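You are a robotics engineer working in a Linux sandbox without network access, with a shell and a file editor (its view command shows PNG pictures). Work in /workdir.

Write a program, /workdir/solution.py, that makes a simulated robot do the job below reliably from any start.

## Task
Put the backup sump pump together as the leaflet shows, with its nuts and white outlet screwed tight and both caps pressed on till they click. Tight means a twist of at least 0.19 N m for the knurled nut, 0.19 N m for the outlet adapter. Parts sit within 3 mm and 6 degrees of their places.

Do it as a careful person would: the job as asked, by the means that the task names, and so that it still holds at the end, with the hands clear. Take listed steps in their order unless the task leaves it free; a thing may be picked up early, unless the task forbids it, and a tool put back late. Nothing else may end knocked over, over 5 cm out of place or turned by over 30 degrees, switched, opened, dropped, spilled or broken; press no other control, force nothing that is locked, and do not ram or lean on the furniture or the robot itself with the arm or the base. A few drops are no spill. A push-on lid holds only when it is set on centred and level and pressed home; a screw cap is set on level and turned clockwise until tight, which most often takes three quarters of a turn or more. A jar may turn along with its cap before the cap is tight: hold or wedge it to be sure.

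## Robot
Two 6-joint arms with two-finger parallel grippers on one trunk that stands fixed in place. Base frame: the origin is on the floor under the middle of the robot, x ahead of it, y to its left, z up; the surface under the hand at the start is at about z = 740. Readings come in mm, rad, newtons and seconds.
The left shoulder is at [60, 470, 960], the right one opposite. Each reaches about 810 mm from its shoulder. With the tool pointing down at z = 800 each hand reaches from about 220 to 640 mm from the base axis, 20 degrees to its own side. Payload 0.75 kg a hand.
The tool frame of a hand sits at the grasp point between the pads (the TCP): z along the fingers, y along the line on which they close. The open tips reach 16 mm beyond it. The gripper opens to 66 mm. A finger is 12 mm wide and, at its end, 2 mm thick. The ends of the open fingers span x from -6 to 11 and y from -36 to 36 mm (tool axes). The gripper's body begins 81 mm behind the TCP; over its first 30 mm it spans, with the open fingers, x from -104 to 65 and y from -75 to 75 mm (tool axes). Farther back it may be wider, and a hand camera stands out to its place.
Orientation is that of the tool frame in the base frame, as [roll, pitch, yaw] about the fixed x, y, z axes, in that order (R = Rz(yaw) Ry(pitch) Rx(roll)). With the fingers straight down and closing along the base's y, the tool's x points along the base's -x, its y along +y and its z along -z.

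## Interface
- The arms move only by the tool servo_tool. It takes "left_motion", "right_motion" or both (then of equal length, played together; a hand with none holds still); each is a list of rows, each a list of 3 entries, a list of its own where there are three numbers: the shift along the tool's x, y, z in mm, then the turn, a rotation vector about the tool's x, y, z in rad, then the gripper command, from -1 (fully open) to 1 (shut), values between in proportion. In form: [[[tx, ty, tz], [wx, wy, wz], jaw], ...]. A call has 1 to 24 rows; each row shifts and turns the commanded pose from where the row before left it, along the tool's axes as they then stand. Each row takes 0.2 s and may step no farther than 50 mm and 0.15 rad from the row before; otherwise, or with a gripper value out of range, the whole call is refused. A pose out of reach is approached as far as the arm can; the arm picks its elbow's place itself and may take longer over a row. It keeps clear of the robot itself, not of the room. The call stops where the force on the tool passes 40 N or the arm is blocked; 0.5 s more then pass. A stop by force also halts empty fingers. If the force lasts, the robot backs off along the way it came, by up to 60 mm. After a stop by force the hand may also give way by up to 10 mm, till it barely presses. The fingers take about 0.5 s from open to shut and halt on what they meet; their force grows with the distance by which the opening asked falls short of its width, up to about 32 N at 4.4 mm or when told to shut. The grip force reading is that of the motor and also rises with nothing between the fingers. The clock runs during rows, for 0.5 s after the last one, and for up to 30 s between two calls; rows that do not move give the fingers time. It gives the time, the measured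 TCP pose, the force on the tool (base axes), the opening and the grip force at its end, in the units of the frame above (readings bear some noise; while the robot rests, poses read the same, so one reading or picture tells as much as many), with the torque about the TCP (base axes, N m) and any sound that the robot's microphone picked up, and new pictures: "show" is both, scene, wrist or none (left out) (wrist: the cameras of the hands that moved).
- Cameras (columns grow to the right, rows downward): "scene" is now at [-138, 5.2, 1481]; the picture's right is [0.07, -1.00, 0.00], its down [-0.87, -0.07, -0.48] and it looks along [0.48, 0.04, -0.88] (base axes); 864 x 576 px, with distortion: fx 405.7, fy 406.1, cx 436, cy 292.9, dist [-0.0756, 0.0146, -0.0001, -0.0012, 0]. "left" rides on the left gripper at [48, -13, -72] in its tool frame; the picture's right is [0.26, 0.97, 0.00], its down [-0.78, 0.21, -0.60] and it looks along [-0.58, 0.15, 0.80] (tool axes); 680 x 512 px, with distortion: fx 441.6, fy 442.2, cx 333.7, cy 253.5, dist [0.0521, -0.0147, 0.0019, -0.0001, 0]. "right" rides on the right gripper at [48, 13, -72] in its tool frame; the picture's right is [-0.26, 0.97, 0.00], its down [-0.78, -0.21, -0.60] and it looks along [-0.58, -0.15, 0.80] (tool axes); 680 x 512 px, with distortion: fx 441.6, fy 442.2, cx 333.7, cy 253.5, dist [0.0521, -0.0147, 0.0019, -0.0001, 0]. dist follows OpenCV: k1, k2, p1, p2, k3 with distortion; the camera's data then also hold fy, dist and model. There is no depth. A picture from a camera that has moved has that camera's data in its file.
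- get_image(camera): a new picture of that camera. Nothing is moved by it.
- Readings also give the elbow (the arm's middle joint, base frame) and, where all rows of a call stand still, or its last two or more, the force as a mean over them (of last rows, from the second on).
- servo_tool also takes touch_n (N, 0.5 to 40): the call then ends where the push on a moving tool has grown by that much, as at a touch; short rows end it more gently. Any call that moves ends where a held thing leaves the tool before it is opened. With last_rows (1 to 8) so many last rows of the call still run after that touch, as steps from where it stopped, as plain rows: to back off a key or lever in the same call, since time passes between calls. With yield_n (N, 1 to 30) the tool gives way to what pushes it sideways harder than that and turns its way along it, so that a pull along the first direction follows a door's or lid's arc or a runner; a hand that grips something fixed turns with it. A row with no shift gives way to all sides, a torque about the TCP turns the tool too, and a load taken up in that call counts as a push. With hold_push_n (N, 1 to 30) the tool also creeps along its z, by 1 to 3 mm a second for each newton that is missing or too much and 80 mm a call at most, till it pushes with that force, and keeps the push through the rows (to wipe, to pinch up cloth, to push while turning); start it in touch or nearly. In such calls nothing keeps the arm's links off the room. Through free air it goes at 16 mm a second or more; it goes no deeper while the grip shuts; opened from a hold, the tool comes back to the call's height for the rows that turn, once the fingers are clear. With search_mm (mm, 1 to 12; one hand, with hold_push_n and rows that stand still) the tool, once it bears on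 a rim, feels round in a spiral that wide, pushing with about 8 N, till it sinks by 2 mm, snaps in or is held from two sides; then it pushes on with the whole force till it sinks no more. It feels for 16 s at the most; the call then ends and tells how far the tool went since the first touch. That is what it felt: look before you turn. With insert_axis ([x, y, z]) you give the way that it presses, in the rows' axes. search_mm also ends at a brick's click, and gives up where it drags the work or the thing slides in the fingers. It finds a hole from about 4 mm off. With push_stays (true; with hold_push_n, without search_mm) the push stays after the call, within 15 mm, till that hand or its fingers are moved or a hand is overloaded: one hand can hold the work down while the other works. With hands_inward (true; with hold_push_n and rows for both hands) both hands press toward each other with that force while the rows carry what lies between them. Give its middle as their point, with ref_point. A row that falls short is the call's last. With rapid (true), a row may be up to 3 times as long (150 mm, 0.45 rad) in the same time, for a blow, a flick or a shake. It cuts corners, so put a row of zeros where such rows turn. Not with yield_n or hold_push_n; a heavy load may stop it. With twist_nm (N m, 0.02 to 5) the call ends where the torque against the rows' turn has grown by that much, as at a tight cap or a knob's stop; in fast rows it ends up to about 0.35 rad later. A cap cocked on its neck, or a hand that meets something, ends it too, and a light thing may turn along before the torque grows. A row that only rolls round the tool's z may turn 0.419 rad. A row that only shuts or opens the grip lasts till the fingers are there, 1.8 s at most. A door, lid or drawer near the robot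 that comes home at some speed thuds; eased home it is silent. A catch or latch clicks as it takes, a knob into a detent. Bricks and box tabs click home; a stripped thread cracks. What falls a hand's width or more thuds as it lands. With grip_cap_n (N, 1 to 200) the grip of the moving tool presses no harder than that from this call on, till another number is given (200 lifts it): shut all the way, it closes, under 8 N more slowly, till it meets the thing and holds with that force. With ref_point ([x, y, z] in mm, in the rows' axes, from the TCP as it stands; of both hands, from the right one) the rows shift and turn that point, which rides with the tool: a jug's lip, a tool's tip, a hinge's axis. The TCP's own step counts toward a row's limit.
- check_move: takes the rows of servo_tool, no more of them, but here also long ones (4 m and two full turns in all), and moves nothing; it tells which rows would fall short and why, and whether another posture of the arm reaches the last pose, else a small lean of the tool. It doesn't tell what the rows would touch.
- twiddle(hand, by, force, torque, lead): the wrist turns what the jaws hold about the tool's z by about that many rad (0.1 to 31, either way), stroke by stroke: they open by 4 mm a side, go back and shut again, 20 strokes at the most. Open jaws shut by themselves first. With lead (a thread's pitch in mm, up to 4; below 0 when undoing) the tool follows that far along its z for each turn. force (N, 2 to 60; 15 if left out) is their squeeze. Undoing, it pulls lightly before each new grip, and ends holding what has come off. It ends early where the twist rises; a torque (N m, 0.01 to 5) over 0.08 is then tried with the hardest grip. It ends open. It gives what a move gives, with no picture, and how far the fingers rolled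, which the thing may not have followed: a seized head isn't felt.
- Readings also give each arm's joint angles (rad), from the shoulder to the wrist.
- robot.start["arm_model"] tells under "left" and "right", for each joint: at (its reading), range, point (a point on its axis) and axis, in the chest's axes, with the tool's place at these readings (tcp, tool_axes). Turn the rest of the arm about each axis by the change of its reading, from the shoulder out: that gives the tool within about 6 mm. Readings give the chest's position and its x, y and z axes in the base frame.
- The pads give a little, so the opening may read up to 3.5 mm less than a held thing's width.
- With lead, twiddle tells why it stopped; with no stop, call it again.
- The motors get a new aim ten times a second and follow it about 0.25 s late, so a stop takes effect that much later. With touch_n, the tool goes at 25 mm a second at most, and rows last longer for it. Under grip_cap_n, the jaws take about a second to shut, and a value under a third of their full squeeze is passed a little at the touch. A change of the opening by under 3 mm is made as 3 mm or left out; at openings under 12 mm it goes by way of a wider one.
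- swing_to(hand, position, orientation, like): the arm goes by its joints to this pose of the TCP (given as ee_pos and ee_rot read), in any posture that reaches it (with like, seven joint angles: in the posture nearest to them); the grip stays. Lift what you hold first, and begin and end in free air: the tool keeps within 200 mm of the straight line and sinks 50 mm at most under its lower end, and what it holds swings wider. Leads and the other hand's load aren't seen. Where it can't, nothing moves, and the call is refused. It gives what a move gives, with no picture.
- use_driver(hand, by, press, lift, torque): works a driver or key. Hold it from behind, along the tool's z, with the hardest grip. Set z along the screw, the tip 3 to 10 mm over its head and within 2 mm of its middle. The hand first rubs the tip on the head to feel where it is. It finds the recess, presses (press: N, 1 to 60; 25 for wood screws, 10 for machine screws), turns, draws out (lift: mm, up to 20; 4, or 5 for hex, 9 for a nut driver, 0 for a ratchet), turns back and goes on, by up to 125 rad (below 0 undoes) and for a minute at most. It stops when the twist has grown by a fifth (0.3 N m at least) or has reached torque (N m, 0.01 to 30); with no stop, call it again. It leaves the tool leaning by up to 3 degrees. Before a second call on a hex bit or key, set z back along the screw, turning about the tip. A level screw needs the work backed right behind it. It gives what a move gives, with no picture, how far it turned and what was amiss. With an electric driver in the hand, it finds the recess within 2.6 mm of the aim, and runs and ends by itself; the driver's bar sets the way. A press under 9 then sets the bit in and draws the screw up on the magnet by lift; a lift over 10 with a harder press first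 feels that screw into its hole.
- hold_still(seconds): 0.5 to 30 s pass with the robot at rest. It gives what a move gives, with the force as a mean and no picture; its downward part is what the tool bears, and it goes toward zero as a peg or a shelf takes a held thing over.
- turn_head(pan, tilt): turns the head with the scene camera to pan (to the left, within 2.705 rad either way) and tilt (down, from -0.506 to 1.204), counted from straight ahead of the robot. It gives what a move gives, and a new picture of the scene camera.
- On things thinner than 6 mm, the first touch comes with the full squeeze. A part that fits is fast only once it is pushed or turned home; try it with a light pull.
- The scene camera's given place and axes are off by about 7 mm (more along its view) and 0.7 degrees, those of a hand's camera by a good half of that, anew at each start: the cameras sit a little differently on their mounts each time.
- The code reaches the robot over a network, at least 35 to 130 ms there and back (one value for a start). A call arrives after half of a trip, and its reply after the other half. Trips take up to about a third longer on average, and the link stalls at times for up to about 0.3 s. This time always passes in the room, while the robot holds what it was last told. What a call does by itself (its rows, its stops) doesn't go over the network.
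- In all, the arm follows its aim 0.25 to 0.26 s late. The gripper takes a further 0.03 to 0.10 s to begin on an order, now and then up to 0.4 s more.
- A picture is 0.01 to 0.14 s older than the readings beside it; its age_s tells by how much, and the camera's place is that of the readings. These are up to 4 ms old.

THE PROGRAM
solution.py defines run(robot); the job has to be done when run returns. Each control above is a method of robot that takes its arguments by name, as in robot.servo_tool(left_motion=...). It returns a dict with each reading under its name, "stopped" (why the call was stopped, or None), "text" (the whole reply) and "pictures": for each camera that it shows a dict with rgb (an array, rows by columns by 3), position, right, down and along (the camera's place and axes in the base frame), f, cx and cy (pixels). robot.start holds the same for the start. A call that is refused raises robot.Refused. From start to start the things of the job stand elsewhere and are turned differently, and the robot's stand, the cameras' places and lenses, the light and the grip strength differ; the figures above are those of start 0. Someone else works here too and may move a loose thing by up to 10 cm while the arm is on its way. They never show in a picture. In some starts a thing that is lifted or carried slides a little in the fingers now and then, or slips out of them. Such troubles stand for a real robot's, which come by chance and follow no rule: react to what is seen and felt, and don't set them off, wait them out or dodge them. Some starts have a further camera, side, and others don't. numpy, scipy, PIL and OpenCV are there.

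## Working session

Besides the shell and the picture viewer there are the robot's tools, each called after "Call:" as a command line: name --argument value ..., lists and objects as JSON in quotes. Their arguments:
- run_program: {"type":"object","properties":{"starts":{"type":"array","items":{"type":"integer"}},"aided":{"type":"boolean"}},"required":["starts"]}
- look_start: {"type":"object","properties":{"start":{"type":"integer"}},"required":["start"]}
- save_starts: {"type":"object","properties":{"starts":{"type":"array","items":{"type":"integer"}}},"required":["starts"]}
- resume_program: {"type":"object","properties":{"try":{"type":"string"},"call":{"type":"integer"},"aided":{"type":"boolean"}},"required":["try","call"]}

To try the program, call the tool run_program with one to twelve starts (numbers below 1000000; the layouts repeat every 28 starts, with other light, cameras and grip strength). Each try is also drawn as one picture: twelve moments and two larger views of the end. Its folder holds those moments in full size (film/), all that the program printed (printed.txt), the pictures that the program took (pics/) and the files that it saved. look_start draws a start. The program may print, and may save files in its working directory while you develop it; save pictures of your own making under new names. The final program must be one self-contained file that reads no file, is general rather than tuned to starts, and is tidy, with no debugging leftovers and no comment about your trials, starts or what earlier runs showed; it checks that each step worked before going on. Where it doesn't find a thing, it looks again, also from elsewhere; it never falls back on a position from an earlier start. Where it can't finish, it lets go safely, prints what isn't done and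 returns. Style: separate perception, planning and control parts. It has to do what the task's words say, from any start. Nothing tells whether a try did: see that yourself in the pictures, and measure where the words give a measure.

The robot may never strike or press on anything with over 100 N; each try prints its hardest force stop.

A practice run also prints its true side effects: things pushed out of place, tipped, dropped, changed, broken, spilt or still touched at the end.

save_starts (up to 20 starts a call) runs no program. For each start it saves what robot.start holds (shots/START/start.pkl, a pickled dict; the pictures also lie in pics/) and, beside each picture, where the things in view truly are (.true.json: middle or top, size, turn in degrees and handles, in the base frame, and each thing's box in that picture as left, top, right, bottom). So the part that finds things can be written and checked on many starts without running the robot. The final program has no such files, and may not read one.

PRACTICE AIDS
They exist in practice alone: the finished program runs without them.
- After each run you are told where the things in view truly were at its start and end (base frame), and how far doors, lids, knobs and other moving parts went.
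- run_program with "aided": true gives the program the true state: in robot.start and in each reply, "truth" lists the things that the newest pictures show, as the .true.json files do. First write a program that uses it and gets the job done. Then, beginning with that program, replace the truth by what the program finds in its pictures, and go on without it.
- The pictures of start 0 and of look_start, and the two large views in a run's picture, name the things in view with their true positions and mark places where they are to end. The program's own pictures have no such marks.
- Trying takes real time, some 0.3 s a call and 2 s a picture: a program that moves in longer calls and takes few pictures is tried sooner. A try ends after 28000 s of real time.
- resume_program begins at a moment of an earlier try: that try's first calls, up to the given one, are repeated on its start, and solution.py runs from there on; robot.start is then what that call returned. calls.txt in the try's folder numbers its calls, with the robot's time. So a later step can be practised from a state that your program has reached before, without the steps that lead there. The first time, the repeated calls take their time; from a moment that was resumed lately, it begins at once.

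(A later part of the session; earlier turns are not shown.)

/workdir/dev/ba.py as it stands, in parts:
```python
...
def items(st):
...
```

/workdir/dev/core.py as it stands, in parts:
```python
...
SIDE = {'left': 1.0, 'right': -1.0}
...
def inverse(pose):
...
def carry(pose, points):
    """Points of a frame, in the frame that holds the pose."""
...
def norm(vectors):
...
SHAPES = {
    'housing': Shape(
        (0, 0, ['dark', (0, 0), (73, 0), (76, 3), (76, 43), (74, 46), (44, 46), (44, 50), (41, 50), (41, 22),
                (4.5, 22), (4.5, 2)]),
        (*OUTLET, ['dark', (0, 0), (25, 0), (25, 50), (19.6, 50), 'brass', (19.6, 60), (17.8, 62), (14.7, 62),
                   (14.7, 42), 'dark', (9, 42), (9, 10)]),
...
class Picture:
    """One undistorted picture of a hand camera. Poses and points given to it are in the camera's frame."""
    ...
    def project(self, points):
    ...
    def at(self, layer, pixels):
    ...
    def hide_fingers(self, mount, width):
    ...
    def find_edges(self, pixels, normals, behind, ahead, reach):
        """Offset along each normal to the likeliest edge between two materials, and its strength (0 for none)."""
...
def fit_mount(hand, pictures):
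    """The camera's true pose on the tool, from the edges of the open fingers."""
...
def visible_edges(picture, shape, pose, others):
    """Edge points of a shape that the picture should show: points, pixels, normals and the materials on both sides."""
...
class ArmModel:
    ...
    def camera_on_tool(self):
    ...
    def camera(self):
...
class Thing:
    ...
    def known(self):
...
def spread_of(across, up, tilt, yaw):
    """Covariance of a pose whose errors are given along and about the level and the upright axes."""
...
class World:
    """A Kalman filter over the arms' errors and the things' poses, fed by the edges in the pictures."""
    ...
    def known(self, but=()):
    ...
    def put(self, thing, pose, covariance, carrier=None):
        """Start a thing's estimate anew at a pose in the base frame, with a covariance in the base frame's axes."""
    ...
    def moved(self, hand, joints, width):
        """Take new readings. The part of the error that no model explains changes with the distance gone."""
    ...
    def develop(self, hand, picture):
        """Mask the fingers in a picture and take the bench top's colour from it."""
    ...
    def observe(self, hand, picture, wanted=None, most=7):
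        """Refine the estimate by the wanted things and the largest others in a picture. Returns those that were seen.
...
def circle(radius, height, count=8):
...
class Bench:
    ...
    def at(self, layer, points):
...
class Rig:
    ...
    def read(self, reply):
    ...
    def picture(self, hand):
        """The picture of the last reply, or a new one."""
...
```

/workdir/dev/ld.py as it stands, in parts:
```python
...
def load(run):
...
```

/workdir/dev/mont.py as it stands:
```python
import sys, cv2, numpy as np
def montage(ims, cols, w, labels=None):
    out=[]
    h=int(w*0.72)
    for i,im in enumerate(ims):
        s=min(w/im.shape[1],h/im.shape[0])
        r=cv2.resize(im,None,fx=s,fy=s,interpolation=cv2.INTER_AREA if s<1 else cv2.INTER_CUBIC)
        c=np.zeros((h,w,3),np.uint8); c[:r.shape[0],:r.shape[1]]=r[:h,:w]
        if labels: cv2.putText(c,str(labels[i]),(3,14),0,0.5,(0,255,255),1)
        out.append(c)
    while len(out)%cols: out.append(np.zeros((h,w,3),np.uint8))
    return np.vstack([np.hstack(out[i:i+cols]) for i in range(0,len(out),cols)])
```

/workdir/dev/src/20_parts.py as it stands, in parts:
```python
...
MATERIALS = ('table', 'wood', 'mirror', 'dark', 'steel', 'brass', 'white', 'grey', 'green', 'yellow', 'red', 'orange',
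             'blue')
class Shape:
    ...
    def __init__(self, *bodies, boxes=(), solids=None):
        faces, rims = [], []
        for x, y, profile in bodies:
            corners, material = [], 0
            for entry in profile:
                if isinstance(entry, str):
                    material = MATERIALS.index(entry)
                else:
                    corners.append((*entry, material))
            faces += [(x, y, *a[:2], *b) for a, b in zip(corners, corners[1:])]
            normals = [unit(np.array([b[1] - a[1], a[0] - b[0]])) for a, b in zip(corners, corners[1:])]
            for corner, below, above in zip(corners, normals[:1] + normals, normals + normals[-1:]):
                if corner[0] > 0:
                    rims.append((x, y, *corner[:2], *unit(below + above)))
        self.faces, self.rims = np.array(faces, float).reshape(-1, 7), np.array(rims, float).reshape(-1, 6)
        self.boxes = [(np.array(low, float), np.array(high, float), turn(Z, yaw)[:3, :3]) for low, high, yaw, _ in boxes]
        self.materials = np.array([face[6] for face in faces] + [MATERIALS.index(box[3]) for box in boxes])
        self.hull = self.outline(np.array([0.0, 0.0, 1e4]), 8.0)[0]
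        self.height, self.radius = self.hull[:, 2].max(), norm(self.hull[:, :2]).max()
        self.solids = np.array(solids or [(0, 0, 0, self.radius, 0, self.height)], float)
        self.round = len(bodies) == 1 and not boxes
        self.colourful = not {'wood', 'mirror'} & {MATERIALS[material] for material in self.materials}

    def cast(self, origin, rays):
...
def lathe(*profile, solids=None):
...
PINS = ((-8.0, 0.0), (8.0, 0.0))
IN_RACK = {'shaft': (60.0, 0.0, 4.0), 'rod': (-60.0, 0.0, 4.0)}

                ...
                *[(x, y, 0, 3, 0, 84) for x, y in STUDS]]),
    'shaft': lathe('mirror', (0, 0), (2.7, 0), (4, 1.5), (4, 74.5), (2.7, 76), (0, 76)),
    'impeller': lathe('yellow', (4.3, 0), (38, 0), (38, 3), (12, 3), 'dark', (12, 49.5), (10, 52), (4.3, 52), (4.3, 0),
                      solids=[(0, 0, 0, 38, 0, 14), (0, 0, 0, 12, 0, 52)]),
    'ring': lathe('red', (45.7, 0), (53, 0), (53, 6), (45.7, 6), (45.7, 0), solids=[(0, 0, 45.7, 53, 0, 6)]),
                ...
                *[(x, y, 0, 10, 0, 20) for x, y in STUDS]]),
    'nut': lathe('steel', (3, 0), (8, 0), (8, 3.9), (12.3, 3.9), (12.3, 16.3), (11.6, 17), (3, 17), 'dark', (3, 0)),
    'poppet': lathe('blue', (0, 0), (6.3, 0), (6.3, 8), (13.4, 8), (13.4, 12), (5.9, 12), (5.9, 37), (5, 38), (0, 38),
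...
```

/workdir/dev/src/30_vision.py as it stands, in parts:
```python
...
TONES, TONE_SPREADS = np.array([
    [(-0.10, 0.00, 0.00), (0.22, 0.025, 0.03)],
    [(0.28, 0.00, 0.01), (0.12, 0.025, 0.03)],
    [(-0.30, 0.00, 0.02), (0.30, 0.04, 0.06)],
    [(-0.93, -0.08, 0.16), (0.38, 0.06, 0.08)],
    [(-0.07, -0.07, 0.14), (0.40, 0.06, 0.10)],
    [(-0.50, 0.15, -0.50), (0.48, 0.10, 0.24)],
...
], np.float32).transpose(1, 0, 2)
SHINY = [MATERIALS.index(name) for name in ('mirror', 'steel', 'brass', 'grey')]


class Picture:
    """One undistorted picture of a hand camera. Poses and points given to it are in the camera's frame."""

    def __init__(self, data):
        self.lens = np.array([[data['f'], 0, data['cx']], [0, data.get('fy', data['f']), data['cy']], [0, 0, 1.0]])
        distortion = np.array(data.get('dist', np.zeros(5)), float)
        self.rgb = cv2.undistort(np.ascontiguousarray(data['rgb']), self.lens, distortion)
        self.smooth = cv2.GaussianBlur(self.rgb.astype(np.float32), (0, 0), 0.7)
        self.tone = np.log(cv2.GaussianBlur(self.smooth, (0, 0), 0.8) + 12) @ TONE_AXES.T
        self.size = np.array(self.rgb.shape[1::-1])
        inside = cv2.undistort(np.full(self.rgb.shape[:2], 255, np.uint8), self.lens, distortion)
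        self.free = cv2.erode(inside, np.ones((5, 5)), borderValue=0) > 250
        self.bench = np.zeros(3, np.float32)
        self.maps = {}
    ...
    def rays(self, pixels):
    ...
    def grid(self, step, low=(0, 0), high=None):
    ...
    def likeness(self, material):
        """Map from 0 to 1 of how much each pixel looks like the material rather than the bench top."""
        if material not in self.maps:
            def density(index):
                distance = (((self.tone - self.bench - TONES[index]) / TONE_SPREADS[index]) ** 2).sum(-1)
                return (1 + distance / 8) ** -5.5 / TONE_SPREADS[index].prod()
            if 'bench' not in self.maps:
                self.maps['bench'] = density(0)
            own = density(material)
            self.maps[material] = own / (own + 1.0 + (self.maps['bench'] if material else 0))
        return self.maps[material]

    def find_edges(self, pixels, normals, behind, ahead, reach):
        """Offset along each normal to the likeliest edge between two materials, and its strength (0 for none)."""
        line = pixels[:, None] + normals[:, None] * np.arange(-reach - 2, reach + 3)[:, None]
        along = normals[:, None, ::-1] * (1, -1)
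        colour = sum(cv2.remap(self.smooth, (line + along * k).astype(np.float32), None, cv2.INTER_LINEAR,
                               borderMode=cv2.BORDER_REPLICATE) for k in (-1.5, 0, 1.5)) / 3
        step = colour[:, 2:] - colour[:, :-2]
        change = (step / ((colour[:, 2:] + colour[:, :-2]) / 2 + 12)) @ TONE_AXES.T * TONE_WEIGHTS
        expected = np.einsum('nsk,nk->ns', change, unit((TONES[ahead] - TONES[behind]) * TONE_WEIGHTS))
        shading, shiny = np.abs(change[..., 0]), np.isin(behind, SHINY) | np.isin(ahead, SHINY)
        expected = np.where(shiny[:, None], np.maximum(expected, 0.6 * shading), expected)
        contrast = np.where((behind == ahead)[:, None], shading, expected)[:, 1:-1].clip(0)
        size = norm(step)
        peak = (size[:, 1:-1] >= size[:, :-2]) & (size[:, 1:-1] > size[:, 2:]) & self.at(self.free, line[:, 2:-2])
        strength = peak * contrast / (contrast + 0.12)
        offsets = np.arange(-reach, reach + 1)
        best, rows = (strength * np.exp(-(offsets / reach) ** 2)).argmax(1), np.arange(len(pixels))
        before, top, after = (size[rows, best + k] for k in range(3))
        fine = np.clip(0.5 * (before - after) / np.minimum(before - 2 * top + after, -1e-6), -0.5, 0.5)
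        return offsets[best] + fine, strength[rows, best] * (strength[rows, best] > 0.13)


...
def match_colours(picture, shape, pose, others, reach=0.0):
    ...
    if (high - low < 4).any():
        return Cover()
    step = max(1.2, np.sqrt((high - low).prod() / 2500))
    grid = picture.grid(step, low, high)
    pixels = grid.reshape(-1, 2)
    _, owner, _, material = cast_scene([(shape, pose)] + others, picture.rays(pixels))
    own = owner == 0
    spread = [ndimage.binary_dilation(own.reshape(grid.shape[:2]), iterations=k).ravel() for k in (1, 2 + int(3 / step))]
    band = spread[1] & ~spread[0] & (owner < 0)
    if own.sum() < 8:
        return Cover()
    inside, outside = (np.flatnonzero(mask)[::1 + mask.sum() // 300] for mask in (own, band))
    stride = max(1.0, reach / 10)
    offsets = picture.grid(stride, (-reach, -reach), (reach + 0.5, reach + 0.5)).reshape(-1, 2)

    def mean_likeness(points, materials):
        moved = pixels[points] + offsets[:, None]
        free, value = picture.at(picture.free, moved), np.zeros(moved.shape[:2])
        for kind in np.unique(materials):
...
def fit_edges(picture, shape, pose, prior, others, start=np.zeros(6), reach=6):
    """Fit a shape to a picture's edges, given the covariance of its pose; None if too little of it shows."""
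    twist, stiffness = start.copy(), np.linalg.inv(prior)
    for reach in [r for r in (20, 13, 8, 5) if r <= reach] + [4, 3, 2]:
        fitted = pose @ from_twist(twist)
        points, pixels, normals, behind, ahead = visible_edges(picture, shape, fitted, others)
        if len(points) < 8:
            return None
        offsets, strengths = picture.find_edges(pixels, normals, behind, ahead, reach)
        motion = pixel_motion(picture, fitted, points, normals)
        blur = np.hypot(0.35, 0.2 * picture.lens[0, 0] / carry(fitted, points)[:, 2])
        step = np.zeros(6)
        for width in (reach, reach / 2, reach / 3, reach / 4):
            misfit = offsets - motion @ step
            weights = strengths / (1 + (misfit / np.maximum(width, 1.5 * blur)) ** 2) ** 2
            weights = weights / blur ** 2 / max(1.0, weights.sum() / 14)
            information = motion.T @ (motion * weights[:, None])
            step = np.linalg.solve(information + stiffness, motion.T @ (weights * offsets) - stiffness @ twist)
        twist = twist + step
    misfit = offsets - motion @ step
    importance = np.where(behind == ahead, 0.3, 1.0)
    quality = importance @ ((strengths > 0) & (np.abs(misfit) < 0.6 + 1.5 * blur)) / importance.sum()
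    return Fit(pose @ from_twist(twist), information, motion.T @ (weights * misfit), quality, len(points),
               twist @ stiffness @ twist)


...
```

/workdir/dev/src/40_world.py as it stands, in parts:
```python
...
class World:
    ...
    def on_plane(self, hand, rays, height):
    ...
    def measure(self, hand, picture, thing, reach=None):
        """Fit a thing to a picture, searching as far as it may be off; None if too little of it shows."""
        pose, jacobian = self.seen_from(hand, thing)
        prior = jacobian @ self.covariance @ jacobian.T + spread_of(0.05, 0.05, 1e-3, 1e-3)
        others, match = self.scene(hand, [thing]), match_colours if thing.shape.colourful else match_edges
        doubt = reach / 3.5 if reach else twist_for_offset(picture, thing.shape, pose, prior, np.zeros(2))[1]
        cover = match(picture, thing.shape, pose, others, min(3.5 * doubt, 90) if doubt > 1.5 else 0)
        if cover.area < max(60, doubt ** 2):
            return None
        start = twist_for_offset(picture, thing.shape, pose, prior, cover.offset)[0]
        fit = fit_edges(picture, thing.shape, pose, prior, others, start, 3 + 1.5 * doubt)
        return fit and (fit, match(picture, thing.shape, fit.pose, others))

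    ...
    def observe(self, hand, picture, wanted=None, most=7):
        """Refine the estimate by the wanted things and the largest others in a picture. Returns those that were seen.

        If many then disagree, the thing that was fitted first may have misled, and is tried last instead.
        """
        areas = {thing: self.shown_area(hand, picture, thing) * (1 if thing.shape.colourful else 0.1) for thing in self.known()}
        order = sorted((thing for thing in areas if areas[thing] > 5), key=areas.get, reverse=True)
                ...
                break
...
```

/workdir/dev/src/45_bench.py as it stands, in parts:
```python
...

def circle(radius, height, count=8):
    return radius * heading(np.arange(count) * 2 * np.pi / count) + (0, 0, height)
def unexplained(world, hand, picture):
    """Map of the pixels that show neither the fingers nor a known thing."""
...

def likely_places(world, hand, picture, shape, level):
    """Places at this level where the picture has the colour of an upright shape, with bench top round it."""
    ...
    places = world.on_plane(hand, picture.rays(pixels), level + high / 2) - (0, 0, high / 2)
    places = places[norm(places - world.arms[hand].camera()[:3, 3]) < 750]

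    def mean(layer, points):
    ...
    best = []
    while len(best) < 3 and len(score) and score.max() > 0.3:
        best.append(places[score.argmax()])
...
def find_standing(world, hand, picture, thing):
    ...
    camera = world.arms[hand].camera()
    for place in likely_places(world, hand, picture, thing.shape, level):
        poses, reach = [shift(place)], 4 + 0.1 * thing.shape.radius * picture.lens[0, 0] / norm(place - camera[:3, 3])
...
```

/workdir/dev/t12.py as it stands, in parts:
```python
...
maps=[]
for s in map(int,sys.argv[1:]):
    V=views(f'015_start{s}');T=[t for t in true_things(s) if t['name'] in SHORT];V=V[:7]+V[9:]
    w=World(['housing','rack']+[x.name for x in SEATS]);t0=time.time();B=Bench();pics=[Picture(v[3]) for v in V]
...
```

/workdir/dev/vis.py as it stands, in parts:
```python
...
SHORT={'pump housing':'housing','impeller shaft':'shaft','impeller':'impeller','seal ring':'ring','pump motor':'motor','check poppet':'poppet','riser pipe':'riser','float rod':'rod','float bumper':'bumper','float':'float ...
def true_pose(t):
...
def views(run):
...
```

```bash
cd /workdir/dev; cat > t13.py <<'EOF'
from vis import *
import collections
crops=collections.defaultdict(list);store=[]
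for s in (1,4,6,8,11,12,14,16,22,24,26):
    V=views(f'015_start{s}');T=true_things(s);T=[t for t in T if t['name'] in SHORT]
    w=World([SHORT[t['name']] for t in T])
    for th,t in zip(w.things,T): w.put(th,true_pose(t),spread_of(.6,.3,.002,.01) if t['tilt']==0 else spread_of(1,3,.15,.01))
    for h in SIDE: w.arms[h].mount=fit_mount(h,[Picture(v[3]) for v in V if v[0]==h][:4])
    for k,(h,q,wd,p) in enumerate(V):
        w.moved(h,q,wd);pic=w.develop(h,Picture(p));seen=w.observe(h,pic)
        if len(seen)>=3: store.append((s,k,h,pic.bench,w.arms[h].camera_on_tool(),[(t.name,inverse(w.arms[h].camera())@t.pose) for t in w.known()]))
pickle.dump(store,open('posed.pkl','wb'))
EOF
cat > posed.py <<'EOF'
from vis import *
def posed():
    cache={}
    for s,k,h,bench,mount,sc in pickle.load(open('/workdir/dev/posed.pkl','rb')):
        if s not in cache: cache={s:views(f'015_start{s}')}
        pic=Picture(cache[s][k][3]);pic.hide_fingers(mount,66);pic.bench=bench
        yield s,pic,sc
def crop(pic,name,M,others,size=200,dots=True):
    sh=SHAPES[name];uv=pic.project(carry(M,sh.hull));c=(uv.min(0)+uv.max(0))/2;r=np.ptp(uv,axis=0).max()*.62+4;k=size/2/r
    im=cv2.warpAffine((255*(pic.rgb[...,::-1]/255.)**.75).astype(np.uint8),np.array([[k,0,size/2-k*c[0]],[0,k,size/2-k*c[1]]]),(size,size),flags=cv2.INTER_CUBIC)
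    if dots:
        _,px,n,a,b=visible_edges(pic,sh,M,others);off,st=pic.find_edges(px,n,a,b,2)
        for p,o,t in zip(px,off,st): cv2.circle(im,tuple(np.rint(((p-c)*k+size/2)*4).astype(int)),4,(0,255,0) if t>0 and abs(o)<1.3 else (0,0,255),-1,cv2.LINE_AA,2)
    return im
if __name__=='__main__':
    out={n:[] for n in sys.argv[2:]};size=int(sys.argv[1])
    for s,pic,sc in posed():
        for i,(n,M) in enumerate(sc):
            if n in out and M[2,3]>50 and pic.at(pic.free,pic.project(carry(M,SHAPES[n].hull))).all():
                out[n].append((norm(M[:3,3]),s,crop(pic,n,M,[(SHAPES[a],B) for j,(a,B) in enumerate(sc) if j!=i],size)))
    rows=[];per=1500//size
    for n,L in out.items():
        L=sorted(L,key=lambda e:e[0])[:per*4:2]
        ims=[e[2] for e in L]+[0*L[0][2]]*(2*per);rows+=[np.hstack(ims[:per]),np.hstack(ims[per:2*per])]
    cv2.imwrite('../view/a.png',np.vstack(rows))
EOF
export OMP_NUM_THREADS=1 OPENBLAS_NUM_THREADS=1; python t13.py; python posed.py 250 nut motor
```

```text
(no output)
```

View /workdir/view/a.png

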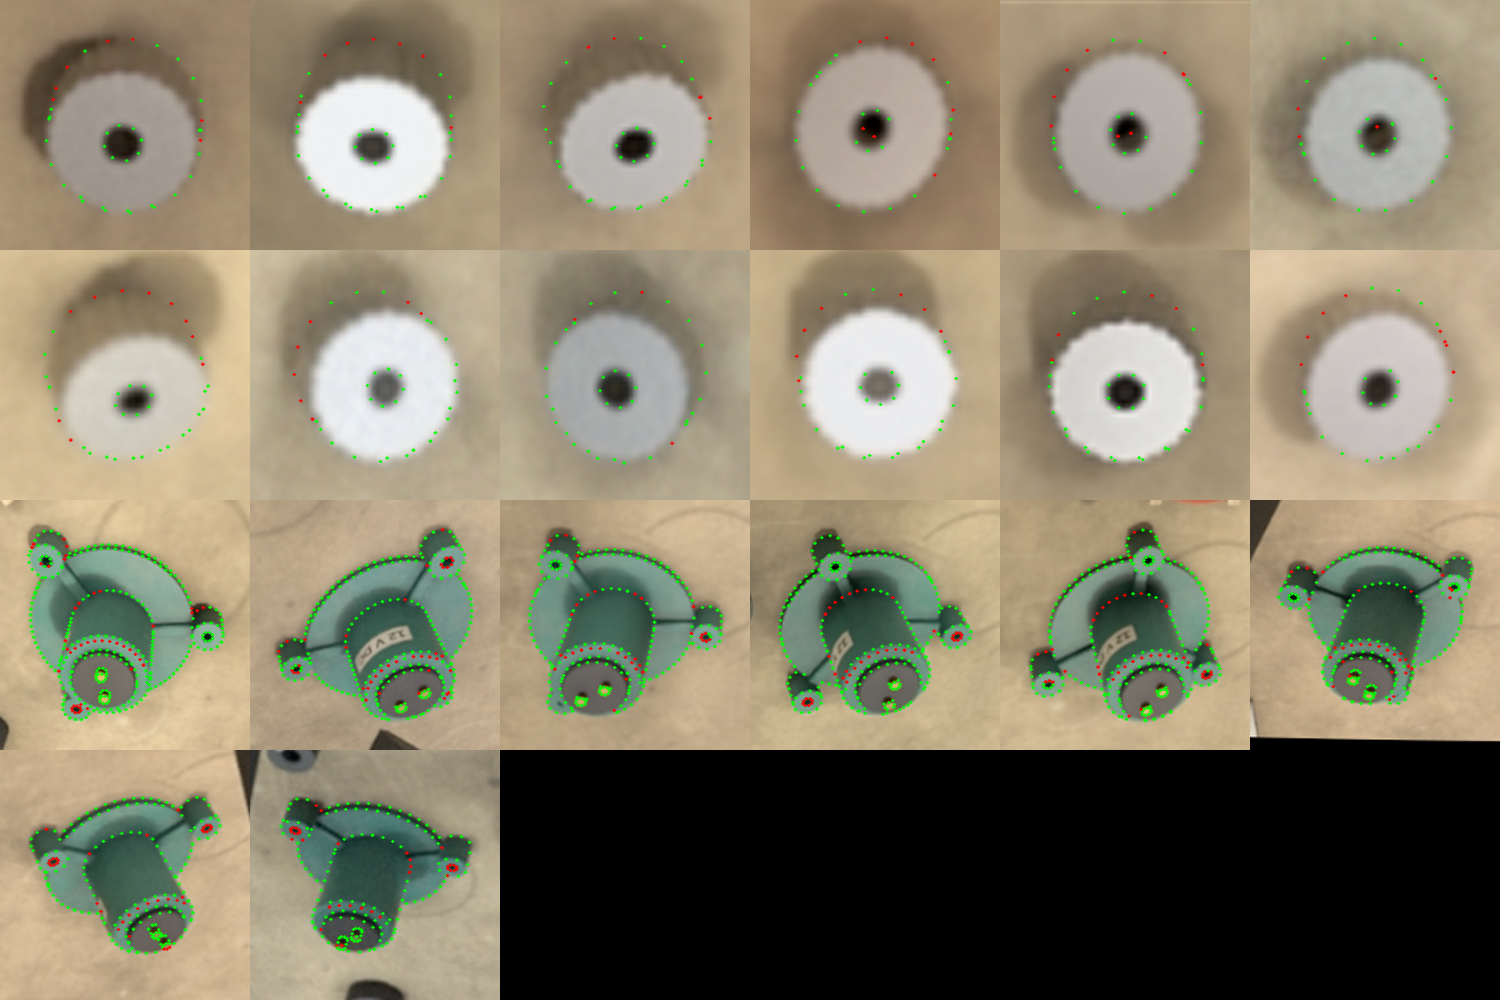

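```bash
cd /workdir/dev; python - <<'EOF'
s=open('src/20_parts.py').read()
s=s.replace("lathe('steel', (3, 0), (8, 0), (8, 3.9), (12.3, 3.9), (12.3, 16.3), (11.6, 17), (3, 17), 'dark', (3, 0))",
 "lathe('mirror', (3, 0), (8, 0), (8, 3.9), (12.3, 3.9), (12.3, 17), 'steel', (3, 17), 'dark', (3, 0))")
s=s.replace("(4, 74.5), (2.7, 76), (0, 76)),","(4, 74.5), 'steel', (2.7, 76), (0, 76)),")
s=s.replace("""        self.colourful = not {'wood', 'mirror'} & {MATERIALS[material] for material in self.materials}
""","")
s=s.replace("IN_RACK = ","PLAIN = ('shaft', 'rack')\nIN_RACK = ")
open('src/20_parts.py','w').write(s)
s=open('src/30_vision.py').read()
s=s.replace("[(-0.07, -0.07, 0.14), (0.40, 0.06, 0.10)],","[(0.12, -0.10, 0.19), (0.36, 0.05, 0.07)],")
s=s.replace('''for name in ('mirror', 'steel', 'brass', 'grey')]
''','''for name in ('mirror', 'steel', 'brass', 'grey')]
MIRROR = MATERIALS.index('mirror')
TONE_LOW, TONE_STEP, TONE_COUNT = np.float32([-2.0, -1.0, -1.8]), np.float32([0.1, 0.02, 0.025]), (32, 116, 120)


def likeness_tables():
    """For each material and each tone, how much that tone speaks for the material, from 0 to 1."""
    tones = TONE_LOW + TONE_STEP * np.indices(TONE_COUNT, np.float32).reshape(3, -1).T
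    densities = np.array([(1 + (((tones - tone) / spread) ** 2).sum(1) / 8) ** -5.5 / spread.prod()
                          for tone, spread in zip(TONES, TONE_SPREADS)])
    densities[MIRROR] = 0
    return densities / (0.9 * densities + 0.1 * densities.max(0) + 0.5 * densities[0] * (densities != densities[0]) + 4)


LIKENESS = likeness_tables()
''')
a=s.index("        if material not in self.maps:");b=s.index("    def find_edges")
s=s[:a]+'''        if not self.maps:
            index = np.rint((self.tone - self.bench - TONE_LOW) / TONE_STEP).astype(np.int32)
            self.maps['index'] = np.ravel_multi_index(np.moveaxis(index, -1, 0), TONE_COUNT, mode='clip')
        if material not in self.maps:
            self.maps[material] = LIKENESS[material][self.maps['index']]
        return self.maps[material]

'''+s[b:]
s=s.replace('''Map from 0 to 1 of how much each pixel looks like the material rather than the bench top.''','''Map from 0 to 1 of how much each pixel looks like the material.''')
s=s.replace('''    band = spread[1] & ~spread[0] & (owner < 0)
''','''    band = spread[1] & ~spread[0] & (owner < 0)
    own &= material != MIRROR
''')
s=s.replace('''        blur = np.hypot(0.35, 0.2 * picture.lens[0, 0] / carry(fitted, points)[:, 2])
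''','''        blur = np.hypot(0.35, 0.2 * picture.lens[0, 0] / carry(fitted, points)[:, 2])
        faint = np.isin(behind, (0, MIRROR)) & np.isin(ahead, (0, MIRROR))
''').replace("weights = strengths / (1 + (misfit","weights = np.where(faint, 0.4, 1) * strengths / (1 + (misfit").replace("importance = np.where(behind == ahead, 0.3, 1.0)","importance = np.where(faint | (behind == ahead), 0.3, 1.0)")
open('src/30_vision.py','w').write(s)
s=open('src/40_world.py').read()
s=s.replace("match_colours if thing.shape.colourful else match_edges","match_edges if thing.name in PLAIN else match_colours").replace("(1 if thing.shape.colourful else 0.1)","(0.1 if thing.name in PLAIN else 1)")
open('src/40_world.py','w').write(s)
s=open('src/45_bench.py').read()
s=s.replace('''def circle(radius''','''# The material by which a part is found, and a radius and two heights at which it shows.
BADGES = {
    'housing': ('dark', 58, 10, 44), 'impeller': ('yellow', 27, 3, 8), 'ring': ('red', 49.3, 2, 5),
    'motor': ('green', 24, 8, 50), 'nut': ('steel', 8, 17, 17), 'poppet': ('blue', 4, 10, 34),
    'adapter': ('white', 19, 10, 44), 'riser': ('grey', 13, 15, 70), 'rod': ('brass', 1.5, 30, 125),
    'bumper': ('dark', 7, 5, 13), 'float': ('orange', 16, 10, 45), 'cap': ('dark', 17, 6, 18), 'stop': ('red', 6, 5, 17),
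}


def circle(radius''')
a=s.index("def likely_places");b=s.index("    places = places[norm")
s=s[:a]+'''def likely_places(world, hand, picture, thing, level):
    """Places at this level where the picture has the colour of an upright part, with bench top round it."""
    material, radius, low, high = BADGES[thing.name]
    outer, hollow = thing.shape.solids[0, 3], thing.name == 'ring'
    body, around = np.vstack([circle(radius, z, 7) for z in np.linspace(low, high, 3)]), circle(1.15 * outer + 7, 0, 12)
    colour = picture.likeness(MATERIALS.index(material)) * unexplained(world, hand, picture)
    pixels = picture.grid(3 if outer < 15 else 5).reshape(-1, 2)
    pixels = pixels[picture.at(cv2.blur(colour, (161, 161) if hollow else (13, 13)), pixels) > (0.02 if hollow else 0.2)]
    places = world.on_plane(hand, picture.rays(pixels), level + (low + high) / 2) - (0, 0, (low + high) / 2)
'''+s[b:]
s=s.replace("likely_places(world, hand, picture, thing.shape, level)","likely_places(world, hand, picture, thing, level)").replace("score.max() > 0.3:","score.max() > 0.4:")
open('src/45_bench.py','w').write(s)
EOF
export OMP_NUM_THREADS=1 OPENBLAS_NUM_THREADS=1; python build.py; python t12.py 1 | cut -c1-150 | awk '!/\?/ || /q0.[4-9]/ || /q1/'; python t12.py 1 | grep -c '?'
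```

```text
      ? ring [378.35 377.2  749.  ] q0.79 c0.93 s0 n203 sh0.92 b0.95
      ? impeller [486.78 489.85 740.  ] q0.72 c0.51 s1 n105 sh1.00 b0.96
      ? cap [607.69 277.39 740.  ] q0.42 c0.59 s0 n57 sh1.00 b0.50
      ? nut [302.12 221.23 740.  ] q0.83 c0.83 s1 n31 sh1.00 b1.00
      ? nut [237.97 439.45 740.  ] q0.44 c0.52 s0 n25 sh0.92 b0.34
left seen new impeller ring nut miss
      ? cap [768.62 490.85 740.  ] q0.97 c0.93 s0 n63 sh1.00 b1.00
left seen impeller new cap miss
      ? stop [620.37  87.39 740.  ] q0.96 c0.86 s0 n27 sh1.00 b0.87
left seen cap new stop miss
      ? housing [485.57  75.63 740.  ] q0.82 c0.92 s2 n451 sh1.00 b0.95
      ? float [313.37   8.15 740.  ] q0.97 c0.89 s0 n74 sh1.00 b0.84
      ? poppet [ 455.66 -211.44  740.  ] q0.92 c0.78 s0 n22 sh0.95 b0.84
      ? bumper [313.36 116.53 740.  ] q1.00 c0.84 s0 n30 sh1.00 b1.00
left seen ring stop new housing poppet bumper float miss
      ? motor [553.3  283.42 740.  ] q0.73 c0.90 s0 n161 sh0.75 b1.00
      ? motor [553.3  283.42 740.  ] q0.89 c0.92 s0 n166 sh0.76 b1.00
      ? riser [242.59 366.89 740.  ] q0.46 c0.71 s1 n63 sh0.92 b0.62
      ? nut [664.98 245.36 740.  ] q0.50 c0.56 s0 n30 sh1.00 b0.56
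left seen housing ring float nut bumper stop impeller new motor miss
      ? adapter [ 505.13 -304.54  740.  ] q0.97 c0.96 s0 n42 sh0.73 b1.00
      ? riser [ 400.05 -213.08  740.  ] q0.89 c0.96 s0 n55 sh1.00 b1.00
      ? nut [ 444.53 -140.22  740.  ] q0.87 c0.85 s0 n33 sh1.00 b1.00
left seen housing float poppet new nut riser miss
      ? adapter [ 519.13 -318.1   740.  ] q0.94 c0.97 s0 n83 sh1.00 b1.00
      ? nut [ 507.63 -188.41  740.  ] q0.84 c0.82 s0 n32 sh1.00 b1.00
      ? rod [ 599.26 -204.34  744.  ] q0.71 c0.69 s0 n46 sh0.68 b0.85
      ? rod [ 614.73 -221.35  744.  ] q0.71 c0.81 s0 n38 sh0.65 b0.92
      ? rod [ 562.22 -161.94  744.  ] q0.45 c0.42 s0 n54 sh0.77 b0.88
left seen housing poppet stop new nut adapter miss
      ? rod [ 592.87 -218.75  744.  ] q0.76 c0.72 s1 n89 sh1.00 b0.66
      ? rack [ 600.5  -156.97  740.  ] q0.99 c0.81 s2 n163 sh0.77 b1.00
right seen housing new rack shaft rod miss
right seen housing adapter riser float rod poppet nut rack nut stop bumper shaft new miss
right seen housing float riser rod adapter poppet rack nut nut shaft new miss
right seen housing float motor ring impeller stop bumper nut new miss
right seen housing motor rack stop shaft new miss
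1 8.5 [ 8.44  1.56 -0.02] [3.69 4.15 4.04] housing yaw 0 motor yaw 1
106
```

```bash
cd /workdir/dev; python - <<'EOF'
s=open('src/45_bench.py').read()
a=s.index("# The material by");b=s.index("def circle")
s=s[:a]+'''# The material by which a part is found, and two circles (radius, height) between which it shows.
BADGES = {
    'housing': ('dark', (68, 8), (68, 44)), 'impeller': ('yellow', (33, 3), (20, 7)), 'ring': ('red', (49, 2), (49, 5)),
    'motor': ('green', (50, 5), (24, 55)), 'nut': ('steel', (10, 17), (6, 17)), 'poppet': ('blue', (9, 10), (3, 34)),
    'adapter': ('white', (22, 6), (19, 44)), 'riser': ('grey', (13, 8), (13, 72)), 'rod': ('brass', (1, 25), (1, 128)),
    'bumper': ('dark', (8, 3), (8, 13)), 'float': ('orange', (19, 8), (19, 44)), 'cap': ('dark', (20, 4), (19, 18)),
    'stop': ('red', (7, 3), (7, 17)),
}


'''+s[b:]
s=s.replace("material, radius, low, high = BADGES","material, low, high = BADGES").replace("np.vstack([circle(radius, z, 7) for z in np.linspace(low, high, 3)])","np.vstack([circle(*ring) for ring in np.linspace(low, high, 3)])").replace("level + (low + high) / 2) - (0, 0, (low + high) / 2)","level + body[:, 2].mean()) - (0, 0, body[:, 2].mean())")
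open('src/45_bench.py','w').write(s)
EOF
export OMP_NUM_THREADS=1 OPENBLAS_NUM_THREADS=1; python build.py; python posed.py 214 impeller adapter ring
```

```text
(no output)
```

View /workdir/view/a.png

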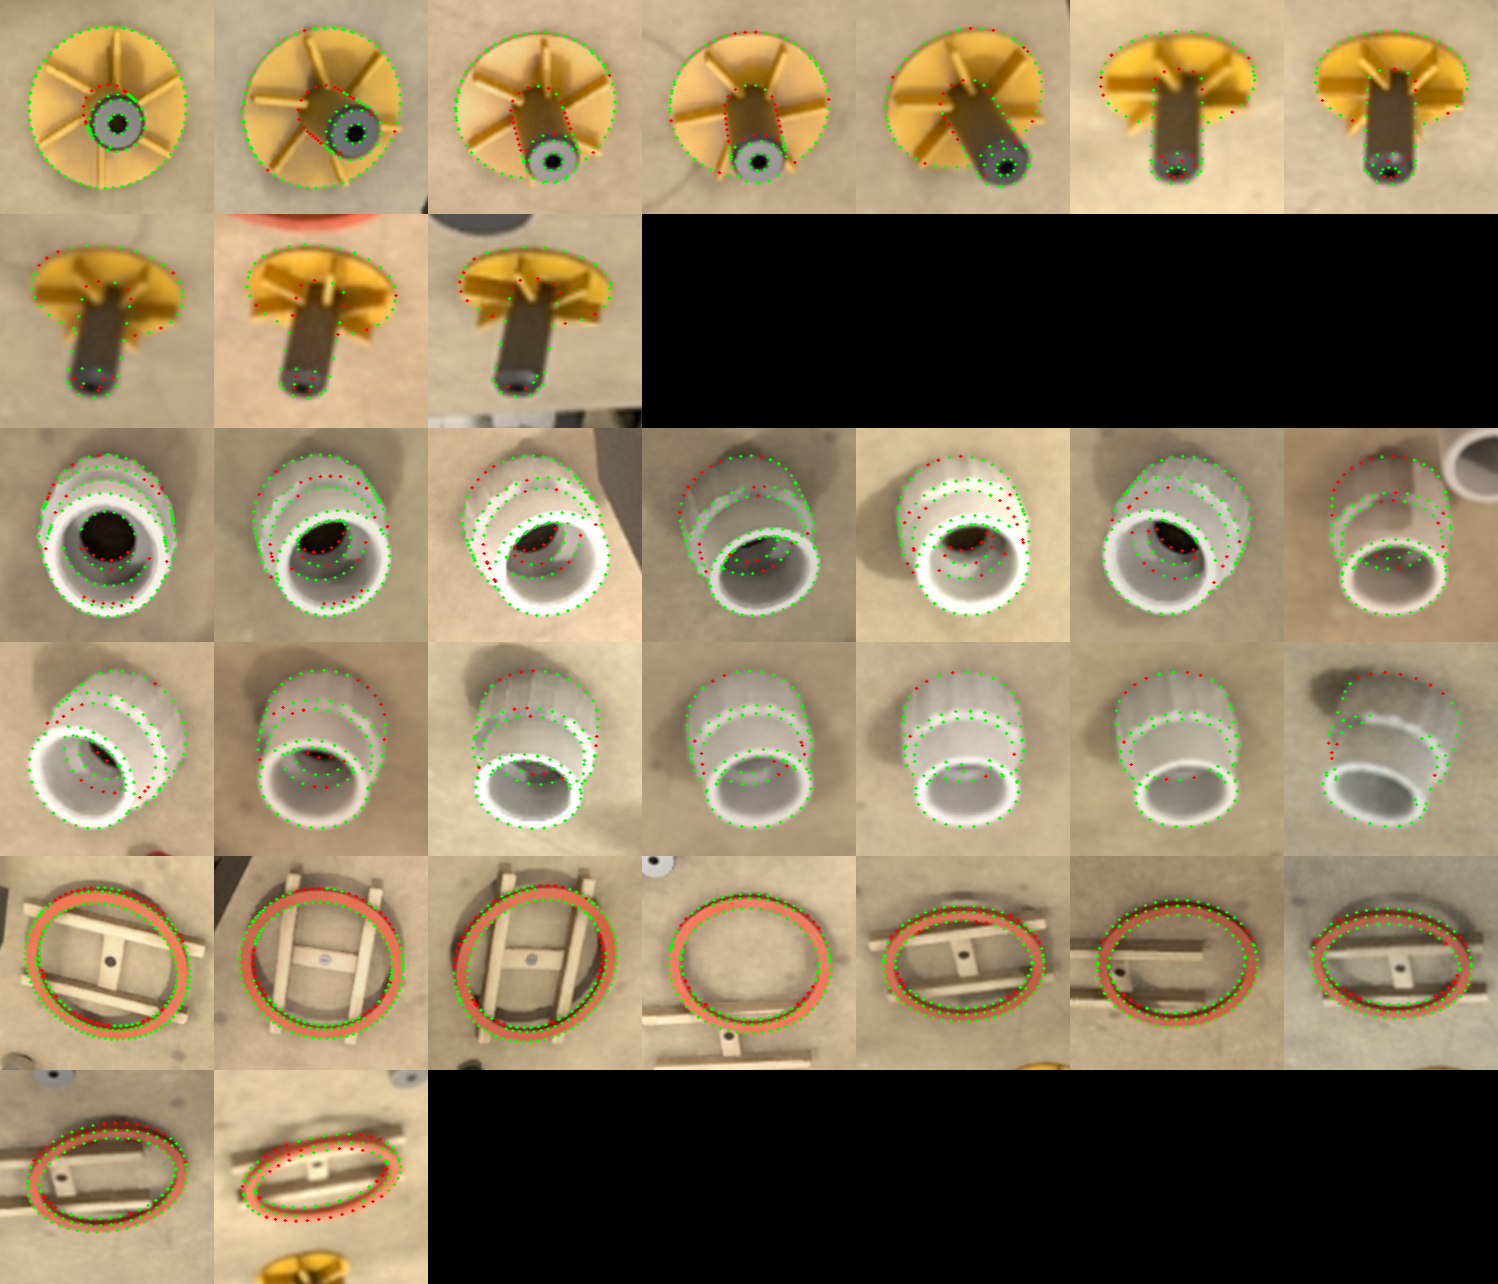

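```bash
cd /workdir/dev; python - <<'EOF'
s=open('src/20_parts.py').read()
s=s.replace("""lathe('yellow', (4.3, 0), (38, 0), (38, 3), (12, 3), 'dark', (12, 49.5), (10, 52), (4.3, 52), (4.3, 0),
                      solids=""","""lathe('yellow', (4.3, 0), (38, 0), (38, 3), (12, 3), (12, 18), 'mirror', (12, 34), 'dark', (12, 49.5),
                      (10, 52), (4.3, 52), (4.3, 0), solids=""")
s=s.replace("""            for corner, below, above in zip(corners, normals[:1] + normals, normals + normals[-1:]):
                if corner[0] > 0:
""","""            for corner, below, above in zip(corners, normals[:1] + normals, normals + normals[-1:]):
                if corner[0] > 0 and (below @ above < 0.99 or below is above):
""")
open('src/20_parts.py','w').write(s)
EOF
export OMP_NUM_THREADS=1 OPENBLAS_NUM_THREADS=1; python build.py; python t12.py 1 4 6 8 11 12 14 16 22 24 26 27
```

```text
1 7.5 [ 6.64 -0.42 -0.01] [2.63 3.27 4.04] housing yaw 0 motor yaw 1
4 8.2 [4.48 2.05 0.  ] [4.4  2.53 4.54] !!housing motor yaw 0
6 6.7 [5.18 8.35 0.  ] [7.9  2.35 0.38] housing yaw 1 motor yaw 1 poppet[ 7.48 10.7   0.  ] rod[ 7.09 10.3  -0.1 ] float[ 8.14  8.99 -0.17]
8 6.3 [-0.06  2.34 -0.05] [5.19 2.25 4.66] housing yaw 1 motor yaw 1
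11 5.5 [-2.84  3.14  0.  ] [3.05 1.15 5.14] housing yaw 1 motor yaw -0
12 8.5 [3.89 0.85 0.02] [2.38 2.63 1.01] housing yaw 0 motor yaw -0
14 6.6 [ 5.44  2.83 -0.03] [1.75 1.   0.41] housing yaw 0 motor yaw 0
  lost ['ring']
  lost ['stop']
16 11.8 [28.13 -6.45 -0.03] [116.29 300.16   0.54] !!housing !!rack !!shaft impeller[41.2  -5.05 -0.04] ring[33.83 -4.59 -0.57] motor[ 33.33 -11.57   0.09] motor yaw -3 nut[144.42 293.71  -0.04] nut[16.99 -5.98 -0.02] nut[22.63 -5.16 -0.02] poppet[ 12.6  -11.97  -0.12] !!adapter riser[16.48 -9.93  0.14] !!rod !!bumper !!float cap[ 39.32 -18.33  -0.04] stop[22.93 -6.92  0.02]
22 6.5 [ 5.03  0.15 -0.02] [1.31 1.98 0.36] housing yaw -0 motor yaw 0
24 7.1 [ 1.37 -1.28 -0.02] [2.17 1.79 0.97] housing yaw 0 motor yaw 1
26 5.9 [ 4.01 -6.37 -0.01] [4.98 2.28 6.06] housing yaw -0 motor yaw -1
27 6.4 [-0.38 -0.47 -0.04] [2.27 1.67 0.59] housing yaw -0 !!impeller motor yaw -0
```

View /workdir/view/a.png

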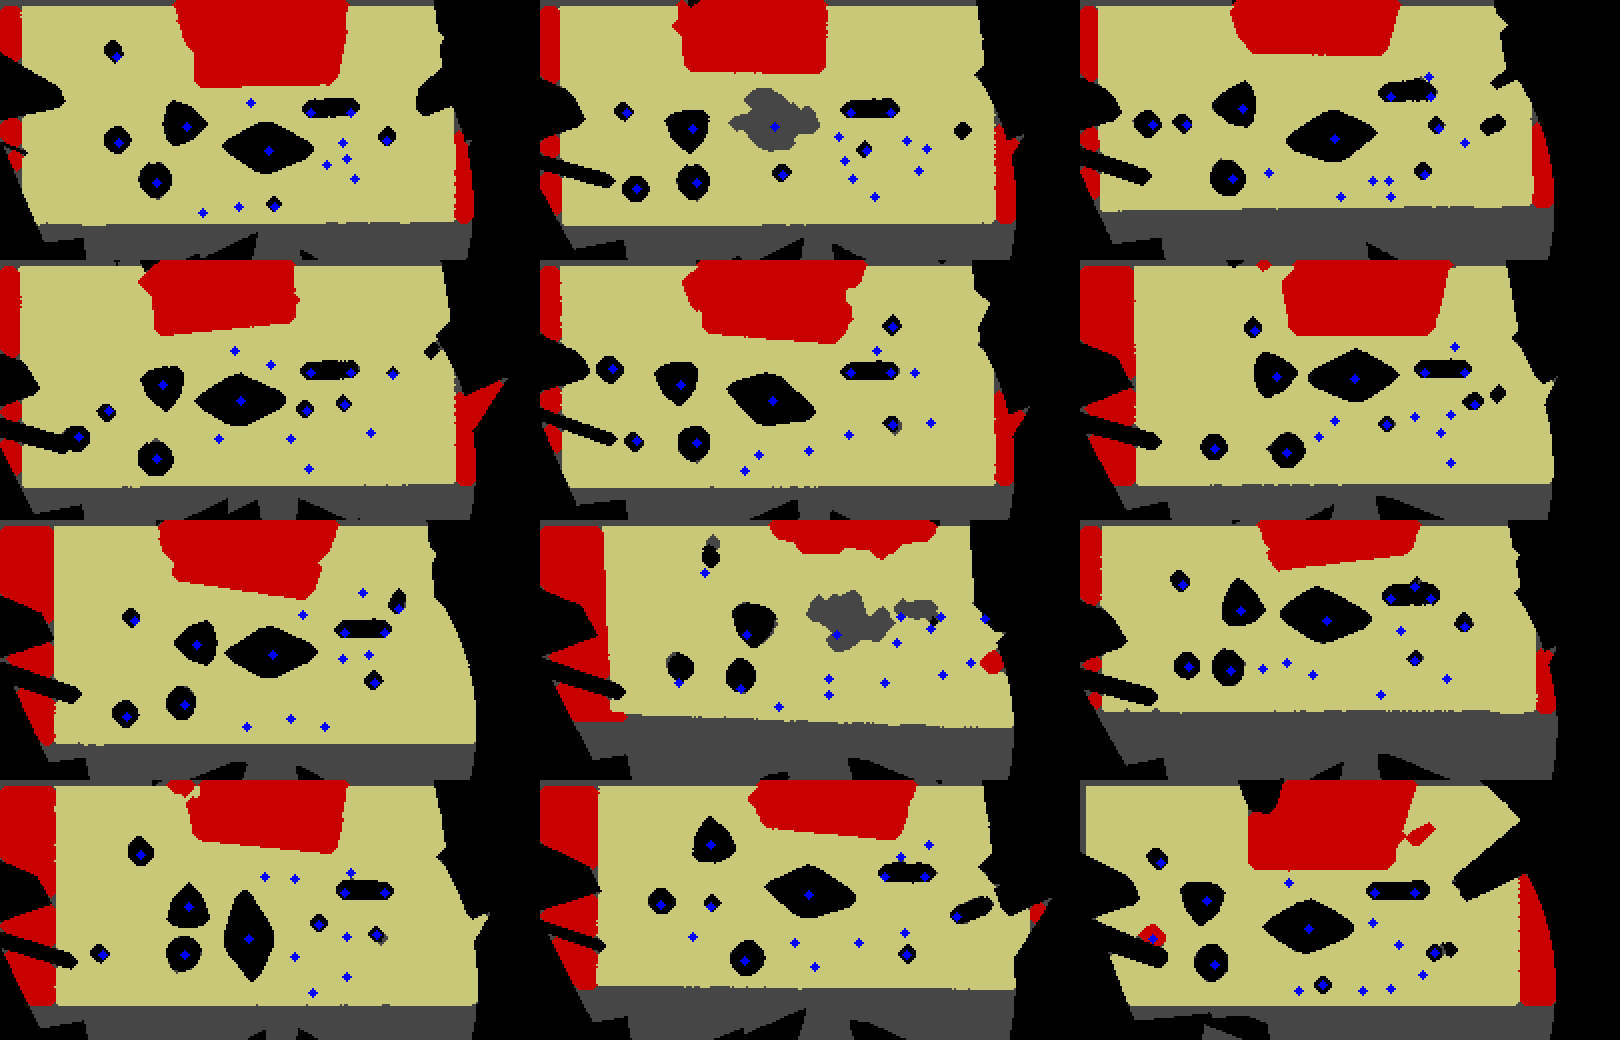

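```bash
cd /workdir/dev; export OMP_NUM_THREADS=1 OPENBLAS_NUM_THREADS=1; python t12.py 4 | grep housing | cut -c1-120 | awk '/q0.[3-9]/'; python t12.py 16 | cut -c1-150 | awk '!/\?/ || /q0.[5-9]/ || /q1/'
```

```text
      ? housing [553.92 144.22 740.  ] q0.79 c0.88 s0 n380 sh0.64 b0.95
      ? housing [553.92 144.22 740.  ] q0.51 c0.79 s0 n489 sh0.71 b0.99
      ? housing [545.56 140.53 740.  ] q0.54 c0.75 s0 n457 sh0.83 b0.85
      ? housing [545.56 140.53 740.  ] q0.47 c0.78 s0 n602 sh1.00 b0.90
      ? housing [521.4  135.76 740.  ] q0.40 c0.72 s0 n545 sh1.00 b0.78
      ? housing [521.4  135.76 740.  ] q0.30 c0.64 s1 n512 sh1.00 b0.74
      ? housing [574.34 154.26 740.  ] q0.47 c0.68 s1 n402 sh0.74 b0.69
      ? housing [530.05  96.18 740.  ] q0.48 c0.62 s0 n178 sh0.65 b0.88
      ? housing [530.05  96.18 740.  ] q0.51 c0.51 s0 n155 sh0.61 b0.74
      ? housing [560.69 151.15 740.  ] q0.56 c0.67 s1 n407 sh0.84 b0.70
      ? housing [560.69 151.15 740.  ] q0.47 c0.58 s1 n444 sh0.81 b0.69
      ? nut [477.48 434.47 740.  ] q0.74 c0.87 s3 n30 sh1.00 b0.41
left seen new nut miss
left seen new miss
      ? cap [884.6  337.55 740.  ] q0.78 c0.77 s19 n35 sh0.63 b0.90
      ? cap [666.59  13.72 740.  ] q0.58 c0.85 s2 n31 sh0.55 b0.93
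left seen new miss
      ? housing [623.96 -60.69 740.  ] q0.82 c0.91 s47 n348 sh0.99 b0.97
      ? ring [463.17 229.57 749.  ] q0.78 c0.91 s4 n242 sh1.00 b0.92
      ? cap [661.44 138.43 740.  ] q0.57 c0.66 s0 n48 sh0.92 b0.40
      ? nut [ 478.16 -144.76  740.  ] q0.80 c0.64 s0 n26 sh1.00 b1.00
      ? nut [447.91  11.27 740.  ] q0.80 c0.71 s0 n29 sh1.00 b1.00
      ? stop [500.03  -4.65 740.  ] q0.87 c0.81 s1 n24 sh1.00 b0.91
left seen new ring nut nut stop miss
      ? cap [756.94 207.45 740.  ] q0.63 c0.72 s1 n48 sh1.00 b0.28
left seen new miss ring
left seen new miss ring nut nut stop
      ? bumper [594.66 -58.9  740.  ] q0.59 c0.43 s1 n31 sh1.00 b0.47
left seen new miss ring nut nut stop
      ? riser [ 559.73 -264.84  740.  ] q0.93 c0.81 s6 n107 sh1.00 b0.89
      ? poppet [ 605.82 -310.65  740.  ] q0.83 c0.90 s0 n42 sh1.00 b0.46
      ? rod [ 647.   -343.52  744.  ] q0.69 c0.76 s0 n89 sh1.00 b0.89
      ? rod [ 671.12 -342.84  744.  ] q0.61 c0.61 s1 n91 sh1.00 b0.92
right seen new poppet riser miss ring nut nut stop
      ? housing [570.34 -38.05 740.  ] q0.53 c0.69 s1 n343 sh0.78 b0.76
      ? motor [566.81 233.12 740.  ] q0.80 c0.82 s0 n147 sh1.00 b0.95
      ? motor [566.81 233.12 740.  ] q0.93 c0.83 s0 n149 sh1.00 b0.95
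      ? ring [407.12 267.2  749.  ] q0.68 c0.80 s0 n117 sh1.00 b0.83
      ? rod [444.68 206.39 744.  ] q0.54 c0.25 s0 n41 sh0.83 b0.43
right seen riser poppet new motor miss nut nut stop
  lost ['ring']
      ? cap [ 584.23 -177.59  740.  ] q0.50 c0.52 s0 n60 sh1.00 b0.40
      ? stop [475.11 -35.86 740.  ] q0.95 c0.71 s0 n31 sh1.00 b0.91
right seen riser nut poppet nut new stop miss
  lost ['stop']
      ? ring [458.59 235.53 749.  ] q0.87 c0.86 s0 n142 sh0.85 b0.84
      ? impeller [477.74 418.24 740.  ] q0.82 c0.64 s0 n61 sh1.00 b0.95
      ? bumper [620.23  55.16 740.  ] q0.50 c0.51 s0 n30 sh1.00 b0.53
right seen nut stop motor new impeller ring miss nut
      ? cap [810.08 322.27 740.  ] q0.97 c0.83 s0 n42 sh1.00 b1.00
right seen motor ring impeller new cap miss nut
16 10.0 [28.13 -6.45 -0.03] [116.29 300.16   0.54] !!housing !!rack !!shaft impeller[41.2  -5.05 -0.04] ring[33.83 -4.59 -0.57] motor[ 33.33 -11.57   
```

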